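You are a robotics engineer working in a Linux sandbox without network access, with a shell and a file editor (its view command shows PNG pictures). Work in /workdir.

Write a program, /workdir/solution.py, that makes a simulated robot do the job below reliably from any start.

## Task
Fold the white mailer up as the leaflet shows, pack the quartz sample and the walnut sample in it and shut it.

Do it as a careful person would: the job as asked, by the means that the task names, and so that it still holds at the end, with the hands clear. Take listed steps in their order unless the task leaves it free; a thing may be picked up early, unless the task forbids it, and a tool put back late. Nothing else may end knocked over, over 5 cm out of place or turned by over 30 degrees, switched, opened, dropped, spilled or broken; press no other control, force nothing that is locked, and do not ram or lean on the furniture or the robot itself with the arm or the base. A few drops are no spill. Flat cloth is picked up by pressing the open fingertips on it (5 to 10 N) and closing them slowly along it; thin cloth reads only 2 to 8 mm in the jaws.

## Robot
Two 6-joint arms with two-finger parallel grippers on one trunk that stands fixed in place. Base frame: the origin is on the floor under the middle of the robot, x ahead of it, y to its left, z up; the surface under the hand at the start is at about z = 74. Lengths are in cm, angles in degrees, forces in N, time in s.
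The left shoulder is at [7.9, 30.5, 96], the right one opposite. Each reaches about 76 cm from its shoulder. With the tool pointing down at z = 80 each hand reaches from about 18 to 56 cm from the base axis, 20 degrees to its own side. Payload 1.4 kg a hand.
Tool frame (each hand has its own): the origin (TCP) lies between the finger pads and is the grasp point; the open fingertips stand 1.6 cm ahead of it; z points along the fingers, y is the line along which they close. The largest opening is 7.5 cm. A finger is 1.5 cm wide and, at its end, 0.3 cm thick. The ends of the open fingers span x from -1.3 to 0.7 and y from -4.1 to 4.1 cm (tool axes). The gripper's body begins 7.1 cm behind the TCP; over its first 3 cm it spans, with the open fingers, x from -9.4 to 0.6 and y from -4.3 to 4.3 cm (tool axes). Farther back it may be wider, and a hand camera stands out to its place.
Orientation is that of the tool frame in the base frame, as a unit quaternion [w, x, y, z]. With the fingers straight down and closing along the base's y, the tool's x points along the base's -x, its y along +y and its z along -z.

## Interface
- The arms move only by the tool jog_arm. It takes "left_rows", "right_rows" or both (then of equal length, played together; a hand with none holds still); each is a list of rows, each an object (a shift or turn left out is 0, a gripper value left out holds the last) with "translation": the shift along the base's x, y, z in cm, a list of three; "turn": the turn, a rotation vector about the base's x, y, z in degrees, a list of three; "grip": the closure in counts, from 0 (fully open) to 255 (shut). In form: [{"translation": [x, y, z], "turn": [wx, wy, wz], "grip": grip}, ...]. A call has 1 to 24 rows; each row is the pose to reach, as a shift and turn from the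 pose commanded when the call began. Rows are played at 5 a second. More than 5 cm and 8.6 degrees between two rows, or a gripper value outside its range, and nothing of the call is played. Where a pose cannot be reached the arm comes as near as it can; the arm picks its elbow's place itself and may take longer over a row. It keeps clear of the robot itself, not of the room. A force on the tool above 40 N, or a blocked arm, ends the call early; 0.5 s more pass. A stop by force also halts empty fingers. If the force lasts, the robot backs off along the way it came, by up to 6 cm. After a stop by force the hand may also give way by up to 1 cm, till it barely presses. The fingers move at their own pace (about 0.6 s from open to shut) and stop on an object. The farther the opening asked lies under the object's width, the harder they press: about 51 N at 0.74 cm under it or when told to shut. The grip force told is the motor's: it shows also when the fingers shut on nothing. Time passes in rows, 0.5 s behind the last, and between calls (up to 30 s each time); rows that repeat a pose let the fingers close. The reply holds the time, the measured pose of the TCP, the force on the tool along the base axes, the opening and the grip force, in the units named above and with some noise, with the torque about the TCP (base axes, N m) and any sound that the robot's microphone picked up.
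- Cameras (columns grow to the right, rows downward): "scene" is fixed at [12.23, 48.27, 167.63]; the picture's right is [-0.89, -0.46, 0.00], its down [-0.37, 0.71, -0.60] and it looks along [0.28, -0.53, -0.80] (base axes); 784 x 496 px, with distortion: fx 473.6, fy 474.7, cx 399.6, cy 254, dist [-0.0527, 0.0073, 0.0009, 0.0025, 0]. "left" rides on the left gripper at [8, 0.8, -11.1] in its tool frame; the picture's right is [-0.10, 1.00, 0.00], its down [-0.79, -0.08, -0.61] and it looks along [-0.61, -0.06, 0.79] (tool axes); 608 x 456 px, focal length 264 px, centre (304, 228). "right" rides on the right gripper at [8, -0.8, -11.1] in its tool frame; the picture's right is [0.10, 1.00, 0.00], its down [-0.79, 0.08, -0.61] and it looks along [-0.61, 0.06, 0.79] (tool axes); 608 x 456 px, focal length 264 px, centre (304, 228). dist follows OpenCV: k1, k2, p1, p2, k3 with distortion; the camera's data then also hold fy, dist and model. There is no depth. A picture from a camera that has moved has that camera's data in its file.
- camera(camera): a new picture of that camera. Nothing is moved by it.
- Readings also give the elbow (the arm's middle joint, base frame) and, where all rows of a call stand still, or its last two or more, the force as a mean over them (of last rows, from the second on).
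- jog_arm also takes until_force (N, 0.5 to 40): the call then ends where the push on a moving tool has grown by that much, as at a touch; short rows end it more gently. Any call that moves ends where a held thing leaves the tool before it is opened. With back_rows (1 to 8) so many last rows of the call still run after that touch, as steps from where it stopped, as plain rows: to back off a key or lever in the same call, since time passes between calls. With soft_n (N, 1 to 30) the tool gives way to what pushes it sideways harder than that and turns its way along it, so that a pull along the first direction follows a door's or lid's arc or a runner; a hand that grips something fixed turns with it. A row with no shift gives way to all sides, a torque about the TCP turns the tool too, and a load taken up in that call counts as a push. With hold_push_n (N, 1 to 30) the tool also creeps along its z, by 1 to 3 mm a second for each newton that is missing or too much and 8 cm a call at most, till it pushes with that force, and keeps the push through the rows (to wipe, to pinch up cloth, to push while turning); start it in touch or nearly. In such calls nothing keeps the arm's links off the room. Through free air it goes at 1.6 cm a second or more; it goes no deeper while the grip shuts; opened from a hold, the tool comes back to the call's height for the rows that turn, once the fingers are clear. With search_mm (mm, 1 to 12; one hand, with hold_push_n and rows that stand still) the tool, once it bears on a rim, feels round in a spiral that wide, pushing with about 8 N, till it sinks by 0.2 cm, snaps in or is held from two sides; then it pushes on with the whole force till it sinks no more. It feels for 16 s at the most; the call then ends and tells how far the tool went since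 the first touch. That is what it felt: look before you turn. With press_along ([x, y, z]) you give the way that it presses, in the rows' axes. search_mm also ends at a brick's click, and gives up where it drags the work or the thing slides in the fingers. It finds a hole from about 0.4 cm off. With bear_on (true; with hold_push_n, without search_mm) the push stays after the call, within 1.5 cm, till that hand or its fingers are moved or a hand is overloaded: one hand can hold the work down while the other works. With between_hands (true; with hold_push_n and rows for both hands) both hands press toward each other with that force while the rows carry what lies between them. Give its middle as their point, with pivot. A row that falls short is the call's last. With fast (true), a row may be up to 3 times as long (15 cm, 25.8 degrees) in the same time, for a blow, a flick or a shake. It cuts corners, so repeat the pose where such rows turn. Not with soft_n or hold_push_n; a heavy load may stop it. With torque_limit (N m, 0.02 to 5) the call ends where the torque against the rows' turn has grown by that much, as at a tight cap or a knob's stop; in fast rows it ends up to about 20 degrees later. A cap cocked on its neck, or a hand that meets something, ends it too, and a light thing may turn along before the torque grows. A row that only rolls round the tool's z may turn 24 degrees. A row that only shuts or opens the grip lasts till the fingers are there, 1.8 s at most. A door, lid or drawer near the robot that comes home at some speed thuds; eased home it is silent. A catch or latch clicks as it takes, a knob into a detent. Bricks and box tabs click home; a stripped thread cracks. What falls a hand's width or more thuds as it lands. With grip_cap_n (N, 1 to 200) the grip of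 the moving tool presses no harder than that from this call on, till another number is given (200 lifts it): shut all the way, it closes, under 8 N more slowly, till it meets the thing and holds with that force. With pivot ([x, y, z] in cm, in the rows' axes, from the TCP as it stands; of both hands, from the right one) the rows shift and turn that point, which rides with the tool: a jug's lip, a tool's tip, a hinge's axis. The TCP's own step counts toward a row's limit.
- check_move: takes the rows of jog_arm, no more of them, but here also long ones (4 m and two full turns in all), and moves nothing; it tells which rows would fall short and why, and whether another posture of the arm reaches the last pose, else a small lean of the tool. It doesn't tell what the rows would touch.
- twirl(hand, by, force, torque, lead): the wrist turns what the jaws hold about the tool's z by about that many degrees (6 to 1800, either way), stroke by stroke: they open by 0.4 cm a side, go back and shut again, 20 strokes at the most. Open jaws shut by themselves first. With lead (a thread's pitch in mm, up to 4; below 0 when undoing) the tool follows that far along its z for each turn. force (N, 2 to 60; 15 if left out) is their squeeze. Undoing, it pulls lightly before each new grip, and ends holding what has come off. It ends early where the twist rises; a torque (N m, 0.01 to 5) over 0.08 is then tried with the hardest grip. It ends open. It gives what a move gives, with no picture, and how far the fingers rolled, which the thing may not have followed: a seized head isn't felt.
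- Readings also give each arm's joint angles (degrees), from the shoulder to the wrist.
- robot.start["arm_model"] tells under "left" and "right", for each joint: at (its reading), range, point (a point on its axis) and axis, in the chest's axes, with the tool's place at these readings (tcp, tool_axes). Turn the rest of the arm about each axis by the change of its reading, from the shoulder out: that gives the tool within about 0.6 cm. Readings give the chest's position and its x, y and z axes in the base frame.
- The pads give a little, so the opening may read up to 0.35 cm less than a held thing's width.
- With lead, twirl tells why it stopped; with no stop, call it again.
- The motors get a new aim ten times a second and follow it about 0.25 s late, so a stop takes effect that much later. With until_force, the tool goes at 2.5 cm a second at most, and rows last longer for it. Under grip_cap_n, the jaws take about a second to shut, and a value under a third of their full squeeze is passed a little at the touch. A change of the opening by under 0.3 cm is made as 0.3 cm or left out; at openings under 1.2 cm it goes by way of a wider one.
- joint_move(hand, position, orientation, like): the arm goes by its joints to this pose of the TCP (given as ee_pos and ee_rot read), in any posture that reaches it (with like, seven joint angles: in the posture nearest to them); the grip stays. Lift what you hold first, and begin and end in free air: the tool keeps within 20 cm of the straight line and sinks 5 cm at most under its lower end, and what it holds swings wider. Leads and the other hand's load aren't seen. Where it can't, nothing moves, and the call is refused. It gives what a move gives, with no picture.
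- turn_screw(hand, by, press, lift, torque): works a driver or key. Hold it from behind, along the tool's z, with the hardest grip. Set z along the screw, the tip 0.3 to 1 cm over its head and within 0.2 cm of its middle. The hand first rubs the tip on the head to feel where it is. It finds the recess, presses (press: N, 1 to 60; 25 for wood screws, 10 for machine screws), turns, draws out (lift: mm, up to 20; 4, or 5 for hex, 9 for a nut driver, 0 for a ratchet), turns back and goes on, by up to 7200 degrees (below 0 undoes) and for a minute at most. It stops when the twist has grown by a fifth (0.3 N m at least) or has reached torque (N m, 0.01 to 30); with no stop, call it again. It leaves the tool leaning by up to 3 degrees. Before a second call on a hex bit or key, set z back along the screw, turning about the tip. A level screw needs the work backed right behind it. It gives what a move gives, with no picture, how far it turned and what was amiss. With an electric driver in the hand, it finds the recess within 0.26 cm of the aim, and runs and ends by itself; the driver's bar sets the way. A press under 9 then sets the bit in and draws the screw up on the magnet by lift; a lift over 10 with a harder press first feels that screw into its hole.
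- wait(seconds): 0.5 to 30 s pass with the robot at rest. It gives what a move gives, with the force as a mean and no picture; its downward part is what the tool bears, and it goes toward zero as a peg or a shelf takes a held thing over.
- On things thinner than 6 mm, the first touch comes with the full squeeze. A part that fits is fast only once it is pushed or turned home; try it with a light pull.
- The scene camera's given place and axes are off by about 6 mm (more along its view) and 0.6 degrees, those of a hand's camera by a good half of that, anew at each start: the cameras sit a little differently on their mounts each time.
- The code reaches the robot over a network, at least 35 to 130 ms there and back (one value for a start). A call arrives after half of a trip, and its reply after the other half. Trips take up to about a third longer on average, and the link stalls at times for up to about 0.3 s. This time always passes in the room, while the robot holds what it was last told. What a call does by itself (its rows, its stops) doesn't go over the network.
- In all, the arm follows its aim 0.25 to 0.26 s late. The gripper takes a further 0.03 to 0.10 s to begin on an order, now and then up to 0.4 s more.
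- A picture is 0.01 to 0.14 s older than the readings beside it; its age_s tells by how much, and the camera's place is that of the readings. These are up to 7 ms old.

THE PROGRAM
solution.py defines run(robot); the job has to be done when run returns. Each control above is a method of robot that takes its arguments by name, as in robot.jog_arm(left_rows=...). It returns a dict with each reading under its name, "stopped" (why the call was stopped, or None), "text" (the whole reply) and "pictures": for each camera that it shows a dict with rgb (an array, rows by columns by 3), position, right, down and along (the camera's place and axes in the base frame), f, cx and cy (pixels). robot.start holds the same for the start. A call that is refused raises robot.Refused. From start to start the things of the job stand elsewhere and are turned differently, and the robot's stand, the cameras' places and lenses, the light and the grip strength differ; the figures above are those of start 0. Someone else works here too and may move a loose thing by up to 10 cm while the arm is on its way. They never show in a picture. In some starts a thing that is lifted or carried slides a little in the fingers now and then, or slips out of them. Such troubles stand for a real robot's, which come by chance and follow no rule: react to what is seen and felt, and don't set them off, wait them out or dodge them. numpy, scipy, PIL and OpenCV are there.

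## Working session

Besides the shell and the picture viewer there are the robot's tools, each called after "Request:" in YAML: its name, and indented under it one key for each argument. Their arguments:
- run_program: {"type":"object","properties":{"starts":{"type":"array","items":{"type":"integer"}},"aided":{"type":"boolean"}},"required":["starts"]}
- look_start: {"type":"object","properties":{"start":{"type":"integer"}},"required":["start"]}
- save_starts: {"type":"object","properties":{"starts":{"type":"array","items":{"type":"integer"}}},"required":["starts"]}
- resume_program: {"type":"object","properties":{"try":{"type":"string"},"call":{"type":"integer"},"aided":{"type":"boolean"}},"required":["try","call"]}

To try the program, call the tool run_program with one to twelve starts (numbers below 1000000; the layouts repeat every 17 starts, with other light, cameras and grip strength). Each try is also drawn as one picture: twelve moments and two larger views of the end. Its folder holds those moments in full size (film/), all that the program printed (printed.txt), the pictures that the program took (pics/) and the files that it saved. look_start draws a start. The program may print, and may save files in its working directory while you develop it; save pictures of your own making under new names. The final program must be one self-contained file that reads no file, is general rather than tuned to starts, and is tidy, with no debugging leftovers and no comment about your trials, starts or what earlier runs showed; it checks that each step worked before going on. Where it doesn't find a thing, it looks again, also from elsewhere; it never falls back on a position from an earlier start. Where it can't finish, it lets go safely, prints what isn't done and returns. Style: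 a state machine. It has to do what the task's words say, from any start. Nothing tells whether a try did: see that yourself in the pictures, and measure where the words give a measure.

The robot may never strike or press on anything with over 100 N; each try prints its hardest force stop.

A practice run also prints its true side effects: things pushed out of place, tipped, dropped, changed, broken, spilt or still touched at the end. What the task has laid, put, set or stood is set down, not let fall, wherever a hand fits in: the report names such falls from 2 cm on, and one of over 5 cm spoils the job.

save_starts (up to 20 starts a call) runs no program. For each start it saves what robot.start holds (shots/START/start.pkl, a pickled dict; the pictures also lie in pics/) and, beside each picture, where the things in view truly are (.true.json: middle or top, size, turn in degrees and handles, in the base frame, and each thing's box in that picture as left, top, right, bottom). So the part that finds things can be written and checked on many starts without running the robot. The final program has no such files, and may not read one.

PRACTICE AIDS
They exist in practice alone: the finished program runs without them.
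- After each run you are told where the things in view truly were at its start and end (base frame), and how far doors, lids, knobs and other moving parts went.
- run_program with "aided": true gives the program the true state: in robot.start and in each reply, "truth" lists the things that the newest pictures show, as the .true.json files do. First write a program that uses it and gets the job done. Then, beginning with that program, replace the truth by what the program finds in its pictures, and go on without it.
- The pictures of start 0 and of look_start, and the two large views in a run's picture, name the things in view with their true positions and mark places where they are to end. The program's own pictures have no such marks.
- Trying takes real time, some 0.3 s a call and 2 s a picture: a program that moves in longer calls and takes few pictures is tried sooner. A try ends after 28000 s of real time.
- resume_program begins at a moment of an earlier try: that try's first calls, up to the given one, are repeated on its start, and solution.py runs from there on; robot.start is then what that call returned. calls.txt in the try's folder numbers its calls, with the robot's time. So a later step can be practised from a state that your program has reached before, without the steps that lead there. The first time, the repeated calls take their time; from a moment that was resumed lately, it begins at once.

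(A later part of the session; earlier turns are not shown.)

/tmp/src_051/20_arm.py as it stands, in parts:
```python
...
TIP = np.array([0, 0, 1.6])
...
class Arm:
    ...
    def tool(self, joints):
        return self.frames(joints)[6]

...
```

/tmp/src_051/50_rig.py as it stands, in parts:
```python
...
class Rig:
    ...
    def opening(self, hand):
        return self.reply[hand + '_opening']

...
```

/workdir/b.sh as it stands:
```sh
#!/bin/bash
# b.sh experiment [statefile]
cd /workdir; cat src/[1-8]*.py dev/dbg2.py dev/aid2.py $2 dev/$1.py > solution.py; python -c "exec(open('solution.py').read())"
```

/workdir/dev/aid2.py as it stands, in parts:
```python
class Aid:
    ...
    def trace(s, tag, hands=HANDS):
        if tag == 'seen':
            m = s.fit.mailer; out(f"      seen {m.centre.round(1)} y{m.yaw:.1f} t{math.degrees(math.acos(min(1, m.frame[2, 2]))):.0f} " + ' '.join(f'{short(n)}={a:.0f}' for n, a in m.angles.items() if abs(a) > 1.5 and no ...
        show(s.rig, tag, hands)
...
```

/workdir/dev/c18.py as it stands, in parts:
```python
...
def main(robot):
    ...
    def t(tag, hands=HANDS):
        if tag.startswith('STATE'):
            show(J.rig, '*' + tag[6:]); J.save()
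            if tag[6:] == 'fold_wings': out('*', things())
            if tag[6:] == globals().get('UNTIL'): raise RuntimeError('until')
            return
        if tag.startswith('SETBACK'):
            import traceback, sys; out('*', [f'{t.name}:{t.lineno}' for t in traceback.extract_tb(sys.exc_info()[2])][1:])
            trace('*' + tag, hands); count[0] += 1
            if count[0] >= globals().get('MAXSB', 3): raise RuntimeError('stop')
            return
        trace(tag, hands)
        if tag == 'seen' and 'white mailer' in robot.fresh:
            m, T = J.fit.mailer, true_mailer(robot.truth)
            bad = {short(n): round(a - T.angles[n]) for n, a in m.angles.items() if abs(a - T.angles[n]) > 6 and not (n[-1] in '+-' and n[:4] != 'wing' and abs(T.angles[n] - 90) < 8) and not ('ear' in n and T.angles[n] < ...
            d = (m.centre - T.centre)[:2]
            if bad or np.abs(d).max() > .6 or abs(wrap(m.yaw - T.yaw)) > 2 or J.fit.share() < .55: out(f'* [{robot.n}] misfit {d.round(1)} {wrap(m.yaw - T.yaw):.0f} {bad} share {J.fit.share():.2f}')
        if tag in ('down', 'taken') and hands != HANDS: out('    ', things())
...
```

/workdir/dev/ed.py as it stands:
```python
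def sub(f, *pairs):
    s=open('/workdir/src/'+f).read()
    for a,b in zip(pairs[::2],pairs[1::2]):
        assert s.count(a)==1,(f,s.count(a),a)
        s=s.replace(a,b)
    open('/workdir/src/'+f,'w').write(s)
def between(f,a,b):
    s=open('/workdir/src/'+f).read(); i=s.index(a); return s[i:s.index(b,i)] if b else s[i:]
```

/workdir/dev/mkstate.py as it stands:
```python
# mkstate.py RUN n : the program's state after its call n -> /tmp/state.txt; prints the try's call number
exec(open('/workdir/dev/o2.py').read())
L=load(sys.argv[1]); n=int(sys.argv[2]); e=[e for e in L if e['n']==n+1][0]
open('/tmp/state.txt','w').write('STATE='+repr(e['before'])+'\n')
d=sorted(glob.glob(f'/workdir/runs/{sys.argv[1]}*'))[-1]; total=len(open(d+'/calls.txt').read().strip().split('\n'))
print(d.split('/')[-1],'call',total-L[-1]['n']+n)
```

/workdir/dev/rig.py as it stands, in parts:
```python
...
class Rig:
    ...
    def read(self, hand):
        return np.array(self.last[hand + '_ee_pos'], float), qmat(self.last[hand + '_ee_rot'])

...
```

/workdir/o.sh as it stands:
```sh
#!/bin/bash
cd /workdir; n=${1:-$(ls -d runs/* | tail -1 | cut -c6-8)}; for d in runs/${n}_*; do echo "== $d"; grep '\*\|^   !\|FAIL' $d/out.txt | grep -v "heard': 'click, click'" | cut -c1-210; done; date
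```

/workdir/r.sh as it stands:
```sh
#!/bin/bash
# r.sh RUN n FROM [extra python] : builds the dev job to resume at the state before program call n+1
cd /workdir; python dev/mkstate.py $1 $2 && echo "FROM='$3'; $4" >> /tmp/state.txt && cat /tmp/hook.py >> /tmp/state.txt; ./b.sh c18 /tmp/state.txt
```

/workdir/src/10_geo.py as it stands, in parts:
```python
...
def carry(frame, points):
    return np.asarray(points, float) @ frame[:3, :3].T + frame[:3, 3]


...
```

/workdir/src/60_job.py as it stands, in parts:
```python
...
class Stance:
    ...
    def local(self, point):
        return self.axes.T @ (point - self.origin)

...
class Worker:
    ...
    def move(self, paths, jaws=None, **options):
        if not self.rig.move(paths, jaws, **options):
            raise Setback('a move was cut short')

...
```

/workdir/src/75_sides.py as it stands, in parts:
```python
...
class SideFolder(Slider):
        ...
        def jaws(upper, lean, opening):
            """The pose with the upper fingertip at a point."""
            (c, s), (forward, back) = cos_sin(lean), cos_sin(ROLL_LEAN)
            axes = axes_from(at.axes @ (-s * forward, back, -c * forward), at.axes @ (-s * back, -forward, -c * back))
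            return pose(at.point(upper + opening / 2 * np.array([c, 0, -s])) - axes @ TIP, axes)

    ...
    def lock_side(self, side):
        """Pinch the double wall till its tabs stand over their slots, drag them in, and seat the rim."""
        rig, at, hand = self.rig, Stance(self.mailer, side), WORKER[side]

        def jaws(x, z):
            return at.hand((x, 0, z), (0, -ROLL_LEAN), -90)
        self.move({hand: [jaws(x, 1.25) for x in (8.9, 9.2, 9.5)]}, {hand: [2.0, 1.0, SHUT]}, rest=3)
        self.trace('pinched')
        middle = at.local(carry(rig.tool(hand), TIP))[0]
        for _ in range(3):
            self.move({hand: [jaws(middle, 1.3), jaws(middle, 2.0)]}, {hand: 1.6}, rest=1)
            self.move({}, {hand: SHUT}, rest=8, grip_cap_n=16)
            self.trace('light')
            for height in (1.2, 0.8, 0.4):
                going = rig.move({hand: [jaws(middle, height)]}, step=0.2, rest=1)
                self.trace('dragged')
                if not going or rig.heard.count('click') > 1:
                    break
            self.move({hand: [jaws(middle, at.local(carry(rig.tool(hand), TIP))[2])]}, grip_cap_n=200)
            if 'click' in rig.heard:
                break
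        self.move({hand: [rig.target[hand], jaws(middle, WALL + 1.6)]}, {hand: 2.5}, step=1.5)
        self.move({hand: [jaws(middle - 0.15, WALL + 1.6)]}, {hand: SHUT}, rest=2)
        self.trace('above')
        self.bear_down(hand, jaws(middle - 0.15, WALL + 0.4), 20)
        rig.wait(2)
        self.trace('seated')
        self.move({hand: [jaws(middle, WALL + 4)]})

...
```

View /workdir/runs/056_start10/film.png

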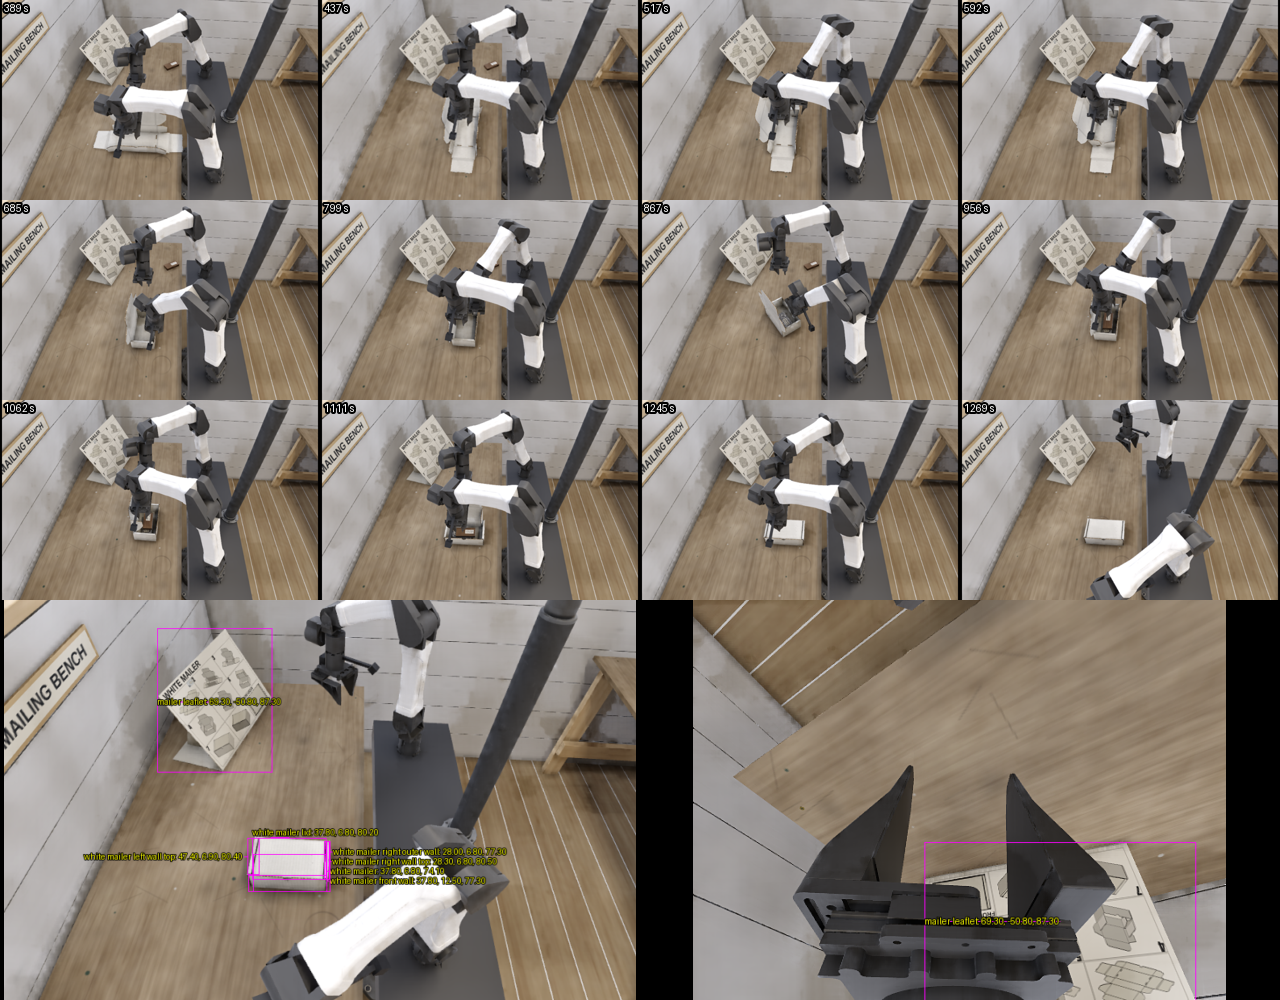

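```bash
cd /workdir; sed -n '/\*tuck_in/,$p' runs/056_start10/out.txt | cut -c1-200; grep -n "dragged\|light\|pinched\|seated\|click\|down:\|taken" runs/056_start10/out.txt | cut -c1-190
```

```text
[379 t=1184 w23.8] *tuck_in: [37.8, 6.7, 74.1] y-180.0 t0 tuck=58 lid=50 w+=95 w-=94? r+=82 i+=98
SAVE 379
[381 t=1192] [50 55 4 2]: [37.9, 6.8, 74.1] y-180.0 t0 tuck=58 lid=50 w+=95 w-=94? r+=82 i+=98 | l s[-0 -0.1 -0.2] F[1 -0 1] o5.3 | r s[-0.1 0.3 0.4] F[-0 -2 1] o5.98
[382 t=1194] [52 82 4 2]: [37.9, 6.8, 74.1] y-180.0 t0 tuck=77 lid=54 w+=95 w-=94? r+=82 i+=98 | l s[-0.1 -0.1 -0.1] F[-1 2 2] o6.21 | r s[-0.1 0.3 0.4] F[0 -2 0] o5.98
[383 t=1197] [52 100 4 2]: [37.9, 6.8, 74.1] y-180.0 t0 tuck=93 lid=54 w+=95 w-=94? r+=82 i+=98 | l s[-0 -0.3 0] F[0 4 1] o5.9 | r s[-0.1 0.3 0.4] F[-0 -2 0] o5.98
[384 t=1199] [50 110 4 1]: [37.9, 6.8, 74.1] y-180.0 t0 tuck=103 lid=56 w+=95 w-=94? r+=82 i+=98 | l s[-0 -0.3 0.2] F[0 4 1] o5.34 | r s[-0.1 0.3 0.4] F[-1 -2 0] o5.98
[385 t=1201] [52 110 4 0]: [37.9, 6.8, 74.1] y-180.0 t0 tuck=106 lid=56 w+=95 w-=94? r+=82 i+=98 | l s[-0 -0.2 0.1] F[0 3 2] o4.18 | r s[-0.1 0.3 0.4] F[-0 -2 1] o5.98
[386 t=1203] [60 109 4 0]: [37.9, 6.8, 74.1] y-180.0 t0 tuck=105 lid=60 w+=95 w-=94? r+=82 i+=98 | l s[-0.1 0.1 -0.5] F[-2 3 5] o3.38 | r s[-0.1 0.3 0.4] F[-0 -3 0] o5.98
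[387 t=1205] [68 105 3 0]: [37.8, 6.8, 74.1] y-180.0 t0 tuck=103 lid=69 w+=95 w-=94? r+=82 i+=98 | l s[-0 0.1 -0.4] F[-0 0 4] o2.82 | r s[-0.1 0.3 0.4] F[0 -2 1] o5.98
[388 t=1207] let go: [37.8, 6.8, 74.1] y-180.0 t0 tuck=103 lid=69 w+=95 w-=94? r+=82 i+=98 | l s[-0.1 0.1 0.1] F[1 -0 -2] o4.91 | r s[-0.1 0.3 0.4] F[0 -1 -0] o5.98
      seen [37.8 6.9 74.2] y-180.0 t0 lid=68 tuck=98 w+=96 fe-=83 w-=95 (0.80 of 332)
[392 t=1211] seen: [37.8, 6.8, 74.1] y-180.0 t0 tuck=103 lid=69 w+=95 w-=94? r+=82 i+=98
* [392] misfit [0 0.1] 0 {'r+': 8} share 0.80
[392 t=1211 w24.6] *press_lid: [37.8, 6.8, 74.1] y-180.0 t0 tuck=103 lid=69 w+=95 w-=94? r+=82 i+=98
SAVE 392
[401 t=1234] pressed: [37.8, 6.8, 74.1] y-180.0 t0 tuck=88 lid=92 w+=95 w-=94? r+=82 i+=98 | l s[0.1 0.2 -0.9] F[-0 3 17] o0.0 | r s[-0 0.2 0.3] F[-1 -0 0] o5.98
      seen [37.9 7 74.2] y-179.7 t0 lid=90 tuck=85 w+=96 fe-=83 w-=95 (0.86 of 387)
[407 t=1244] seen: [37.8, 6.8, 74.1] y-180.0 t0 tuck=88 lid=92 w+=95? w-=94? r+=82 i+=98
* [407] misfit [0.1 0.2] 0 {'r+': 8} share 0.86
[413 t=1269 w25.7] *end: [37.8, 6.8, 74.1] y-180.0 t0 tuck=88? lid=92 w+=95? w-=94? r+=82 i+=98? | l s[0.1 0.1 0] F[0 1 -0] o0.0 | r s[0.1 -0.1 -0.1] F[0 -1 0] o5.98
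* q[39.7, 6.9] in[-1.9 -0.1 1] t0 w[37.6, 7.0] in[0.2 -0.2 2.8] t0
28:[104 t=647] pinched: [38.3, 4.5, 74.1] y-90.0 t0 back=85 r-=85 i-=81 | l s[-0.7 0.7 -0.5] F[-6 6 16] o2.03 | r s[-0.1 -0.3 -0.7] F[-2 -6 11] o0.22
29:[106 t=651] light: [38.3, 4.5, 74.2] y-90.0 t0 back=84 r-=70 i-=110 | l s[-0.6 -0.4 -0] F[3 -0 -1] o0.91 | r s[-0.1 -0.3 -0.7] F[-2 -4 10] o0.22
30:[107 t=653] dragged: [38.3, 4.5, 74.1] y-90.0 t0 back=84 r-=76 i-=104 | l s[-0.6 -0.5 -0.5] F[-4 4 17] o0.91 | r s[-0.1 -0.3 -0.7] F[-1 -4 12] o0.22
31:   ! 108  {'heard': 'click, click'}
32:[108 t=654] dragged: [38.3, 4.5, 74.1] y-90.0 t0 back=85 r-=80 i-=100 | l s[-0.6 -0.5 -0.7] F[-6 4 22] o0.91 | r s[-0.1 -0.3 -0.7] F[-1 -5 11] o0.22
34:[116 t=666] seated: [38.3, 4.6, 74.1] y-90.0 t0  | l s[-0.1 -0.2 -0.6] F[-5 2 20] o0.0 | r s[-0.1 -0.4 -0.7] F[-2 -4 10] o0.22
47:[159 t=750] pinched: [37.9, 3.8, 74.1] y-89.0 t0 r+=96 i+=66 | l s[-0.1 0.2 -0.5] F[-1 7 15] o0.22 | r s[-0.6 -0.8 -0.7] F[-1 -4 14] o2.34
48:[161 t=753] light: [37.9, 3.8, 74.2] y-89.0 t0 r+=76 | l s[-0.1 0.2 -0.5] F[-2 6 16] o0.22 | r s[-0.6 0.1 -0.2] F[0 -4 -2] o1.79
49:[162 t=755] dragged: [37.9, 3.8, 74.1] y-89.0 t0 r+=76 | l s[-0.1 0.2 -0.5] F[-2 5 14] o0.22 | r s[-0.6 0.1 -0.8] F[-4 -5 14] o1.78
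50:[163 t=756] dragged: [37.9, 3.8, 74.1] y-89.0 t0 r+=76 | l s[-0.2 0.2 -0.5] F[-1 6 14] o0.22 | r s[-0.5 0.2 -1.1] F[-7 -5 25] o1.78
51:[164 t=758] dragged: [37.9, 3.8, 74.1] y-89.0 t0 r+=75 | l s[-0.2 0.2 -0.5] F[-1 7 14] o0.22 | r s[-0.6 0.3 -1.1] F[-8 -4 29] o1.81
52:   ! 166  {'heard': 'click, click'}
53:[167 t=762] light: [37.9, 3.8, 74.2] y-89.0 t0 r+=81 i+=99 | l s[-0.1 0.2 -0.5] F[-2 5 15] o0.22 | r s[-0 0.5 0.1] F[3 -0 -0] o0.91
54:[168 t=764] dragged: [37.9, 3.8, 74.1] y-89.0 t0 r+=81 i+=99 | l s[-0.2 0.2 -0.5] F[-1 6 14] o0.22 | r s[-0 0.6 -0.5] F[-3 -3 16] o0.91
56:[179 t=780] seated: [37.9, 3.7, 74.2] y-89.0 t0 r+=81 i+=98 | l s[-0.1 0.3 -0.5] F[-1 3 14] o0.22 | r s[-0.1 0.1 -0.1] F[-0 0 2] o0.0
70:[208 t=832] taken: [40.7, -3.1, 74.1] y-52.0 t0 r+=81 i+=98 | l s[-0.1 -0.1 -0.1] F[-2 -0 1] o4.98
72:[211 t=844] down: [40.7, -3.1, 74.1] y-52.0 t0 r+=81 i+=98 | l s[0.3 -0.3 -0.1] F[-2 1 3] o4.98
85:[240 t=902] taken: [41.1, 3.1, 74.1] y-127.0 t0 r+=81? i+=98? | r s[0.1 0 -0.1] F[-2 1 5] o4.98
87:[243 t=914] down: [41.1, 3.1, 74.1] y-127.0 t0 r+=81 i+=98 | r s[0.1 0 -0.2] F[-0 -0 1] o4.98
134:[354 t=1141] down: [37.8, 7.0, 74.1] y-179.0 t0 lid=86 w+=95 w-=94 r+=82 i+=98 | l s[-0.3 0 -0] F[0 0 1] o0.0 | r s[0 -0.1 -0.4] F[-2 -2 2] o0.0
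```

```bash
cd /workdir; python - <<'E'
exec(open('dev/ed.py').read())
sub('75_sides.py',
"""        self.trace('pinched')
        middle = at.local(carry(rig.tool(hand), TIP))[0]
        for _ in range(3):
""","""        self.trace('pinched')
        middle = at.local(carry(rig.tool(hand), TIP))[0]
        for _ in range(4):
""",
"""            self.move({hand: [jaws(middle, at.local(carry(rig.tool(hand), TIP))[2])]}, grip_cap_n=200)
            if 'click' in rig.heard:
""","""            middle, _, height = at.local(carry(rig.tool(hand), TIP))
            self.move({hand: [jaws(middle, height)]}, rest=2, grip_cap_n=200)
            if 'click' in rig.heard and rig.opening(hand) < 1.2:
""")
s=open('dev/c18.py').read()
s=s.replace("abs(T.angles[n] - 90) < 8)","abs(T.angles[n] - 90) < 12)")
open('dev/c18.py','w').write(s)
E
echo "MAXSB=4" > /tmp/s.txt; ./b.sh c18 /tmp/s.txt
```

```text
(no output)
```

Request:
run_program:
  starts: [21]
  aided: true

```text
start 21: the program ran to its end; ended at 1324 s after 633 calls; force stops 0; side effects: none; picture: runs/057_start21/film.png
truly, at the start (base frame, cm): white mailer middle [48.4, -5.3, 74.1], turned 31.0 degrees; quartz sample middle [44.7, 41.6, 74.9], turned -149.0 degrees; white mailer inside top [48.2, -4.9, 74.3], turned 31.0 degrees; walnut sample middle [47.5, -38.9, 74.9], turned -168.0 degrees; white mailer left inner wall middle [31.4, -15.6, 74.1], turned to -0.0 degrees (shut 90.0, open 0.0); white mailer left wall top middle [34.3, -13.8, 74.1], turned to -0.0 degrees (shut 90.0, open 0.0); white mailer left outer wall middle [37.3, -12.0, 74.1], turned to -0.0 degrees (shut 90.0, open 0.0); white mailer left back ear middle [33.7, -4.1, 74.1], turned to 0.0 degrees (shut 90.0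, open 0.0); white mailer left front ear middle [42.7, -18.9, 74.1], turned to -0.0 degrees (shut 90.0, open 0.0); white mailer left lid wing middle [29.9, 4.0, 74.1], turned to 0.0 degrees (shut 90.0, open 0.0); white mailer back wall middle [43.9, 2.3, 74.1], turned to -0.0 degrees (shut 90.0, open 0.0); white mailer front wall middle [53.0, -12.8, 74.1], turned to 0.0 degrees (shut 90.0, open 0.0); white mailer lid middle [39.4, 9.6, 74.1], turned to -0.0 degrees (shut 90.0, open 0.0); white mailer tuck flap middle [35.1, 16.7, 74.1], turned to -0.0 degrees (shut 90.0, open 0.0); white mailer right back ear middle [54.2, 8.4, 74.1], turned to 0.0 degrees (shut 90.0, open 0.0); white mailer right outer wall middle [59.6, 1.5, 74.1], turned to -0.0 degrees (shut 90.0, open 0.0)
truly, at the end (base frame, cm): white mailer front wall middle [41.9, 12.2, 77.3], turned to 89.5 degrees (shut 90.0, open 0.0); white mailer lid middle [42.0, 6.4, 80.2], turned to 91.5 degrees (shut 90.0, open 0.0)
truly, parts that move: white mailer left inner wall turns from 90 (shut) to 0 (open) degrees: -0 at the start, -0 to 99.7 on the way, 86.5 at the end; white mailer left wall top turns from 90 (shut) to 0 (open) degrees: -0 at the start, -0 to 93.1 on the way, 92.8 at the end; white mailer left outer wall turns from 90 (shut) to 0 (open) degrees: -0 at the start, -0.8 to 90.4 on the way, 89.6 at the end; white mailer left back ear turns from 90 (shut) to 0 (open) degrees: 0 at the start, -41.2 to 154.7 on the way, 89.5 at the end; white mailer left front ear turns from 90 (shut) to 0 (open) degrees: -0 at the start, -27.1 to 148.3 on the way, 89.5 at the end; white mailer left lid wing turns from 90 (shut) to 0 (open) degrees: 0 at the start, 0 to 159.6 on the way, 94 at the end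; white mailer back wall turns from 90 (shut) to 0 (open) degrees: -0 at the start, -0.8 to 151.7 on the way, 90.9 at the end; white mailer front wall turns from 90 (shut) to 0 (open) degrees: 0 at the start, 0 to 147.8 on the way, 89.5 at the end
Done: the mailer is folded, packed and shut.
```

```bash
cd /workdir; ./o.sh
```

```text
== runs/057_start21
[0 t=0 w0.0] *explore: [48.4, -5.3, 74.1] y31.0 t0 
[53 t=112 w1.6] *clear_samples: [48.4, -5.3, 74.1] y31.0 t0 
[73 t=147 w2.4] *drag_blank: [48.4, -5.3, 74.1] y31.0 t0 
[135 t=272 w5.3] *take_front: [45.8, 11.4, 74.2] y177.0 t0 
[152 t=295 w5.9] *start_back: [45.6, 11.2, 74.8] y176.0 t6 back=5 front=18
[167 t=327 w7.0] *raise_back: [41.6, 11.2, 74.6] y-178.0 t4 back=44 front=19
[189 t=394 w9.4] *start_front: [41.6, 11.1, 74.1] y-178.0 t0 be-=-18 front=25 be+=-18 o+=-2
[201 t=428 w10.4] *raise_front: [41.6, 10.9, 74.1] y-178.0 t0 be-=-18 front=60 be+=-18 o+=-2
[222 t=477 w11.5] *fold_ears: [41.7, 10.9, 74.1] y-178.0 t0 be-=-18 fe-=-11 be+=-18 o+=-2 fe+=-11
[299 t=664 w16.6] *make_sides: [41.1, 4.0, 74.2] y-92.0 t0 back=76
[404 t=859 w23.1] *pack_samples: [41.4, 3.4, 74.1] y-92.0 t0 r+=85 i+=95
[467 t=996 w25.7] *fold_wings: [48.2, 2.8, 74.1] y-127.0 t0 r+=85 i+=95
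* q[49.0, 4.4] in[-1.8 -0.3 1] t0 w[47.3, 2.3] in[0.9 -0.4 2.8] t0
[530 t=1124 w29.7] *lower_lid: [40.5, -0.1, 74.1] y-92.0 t0 w-=94 w+=96 r+=84 i+=95?
[576 t=1211 w31.9] *crease_tuck: [41.9, 6.5, 74.1] y-179.0 t0 w-=94 lid=50 w+=96 r+=84 i+=95
* [595] misfit [0.1 -0] -0 {'tuck': -9} share 0.75
[595 t=1241 w32.8] *tuck_in: [42.0, 6.4, 74.1] y-179.0 t0 w-=94? lid=53 tuck=62 w+=96 r+=84 i+=95?
[608 t=1267 w33.8] *press_lid: [42.0, 6.5, 74.1] y-179.0 t0 w-=94? lid=71 tuck=103 w+=96 r+=84 i+=95
[630 t=1324 w35.2] *end: [42.0, 6.5, 74.1] y-179.0 t0 w-=94? lid=92 tuck=88? w+=96 r+=84 i+=95? | l s[-0 0.3 -0.1] F[1 0 -0] o0.0 | r s[-0.1 -0.4 -0.6] F[1 -1 0] o5.95
* q[43.8, 6.8] in[-1.8 -0.3 1] t0 w[41.1, 7.0] in[0.9 -0.5 2.8] t0
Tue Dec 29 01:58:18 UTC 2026
```

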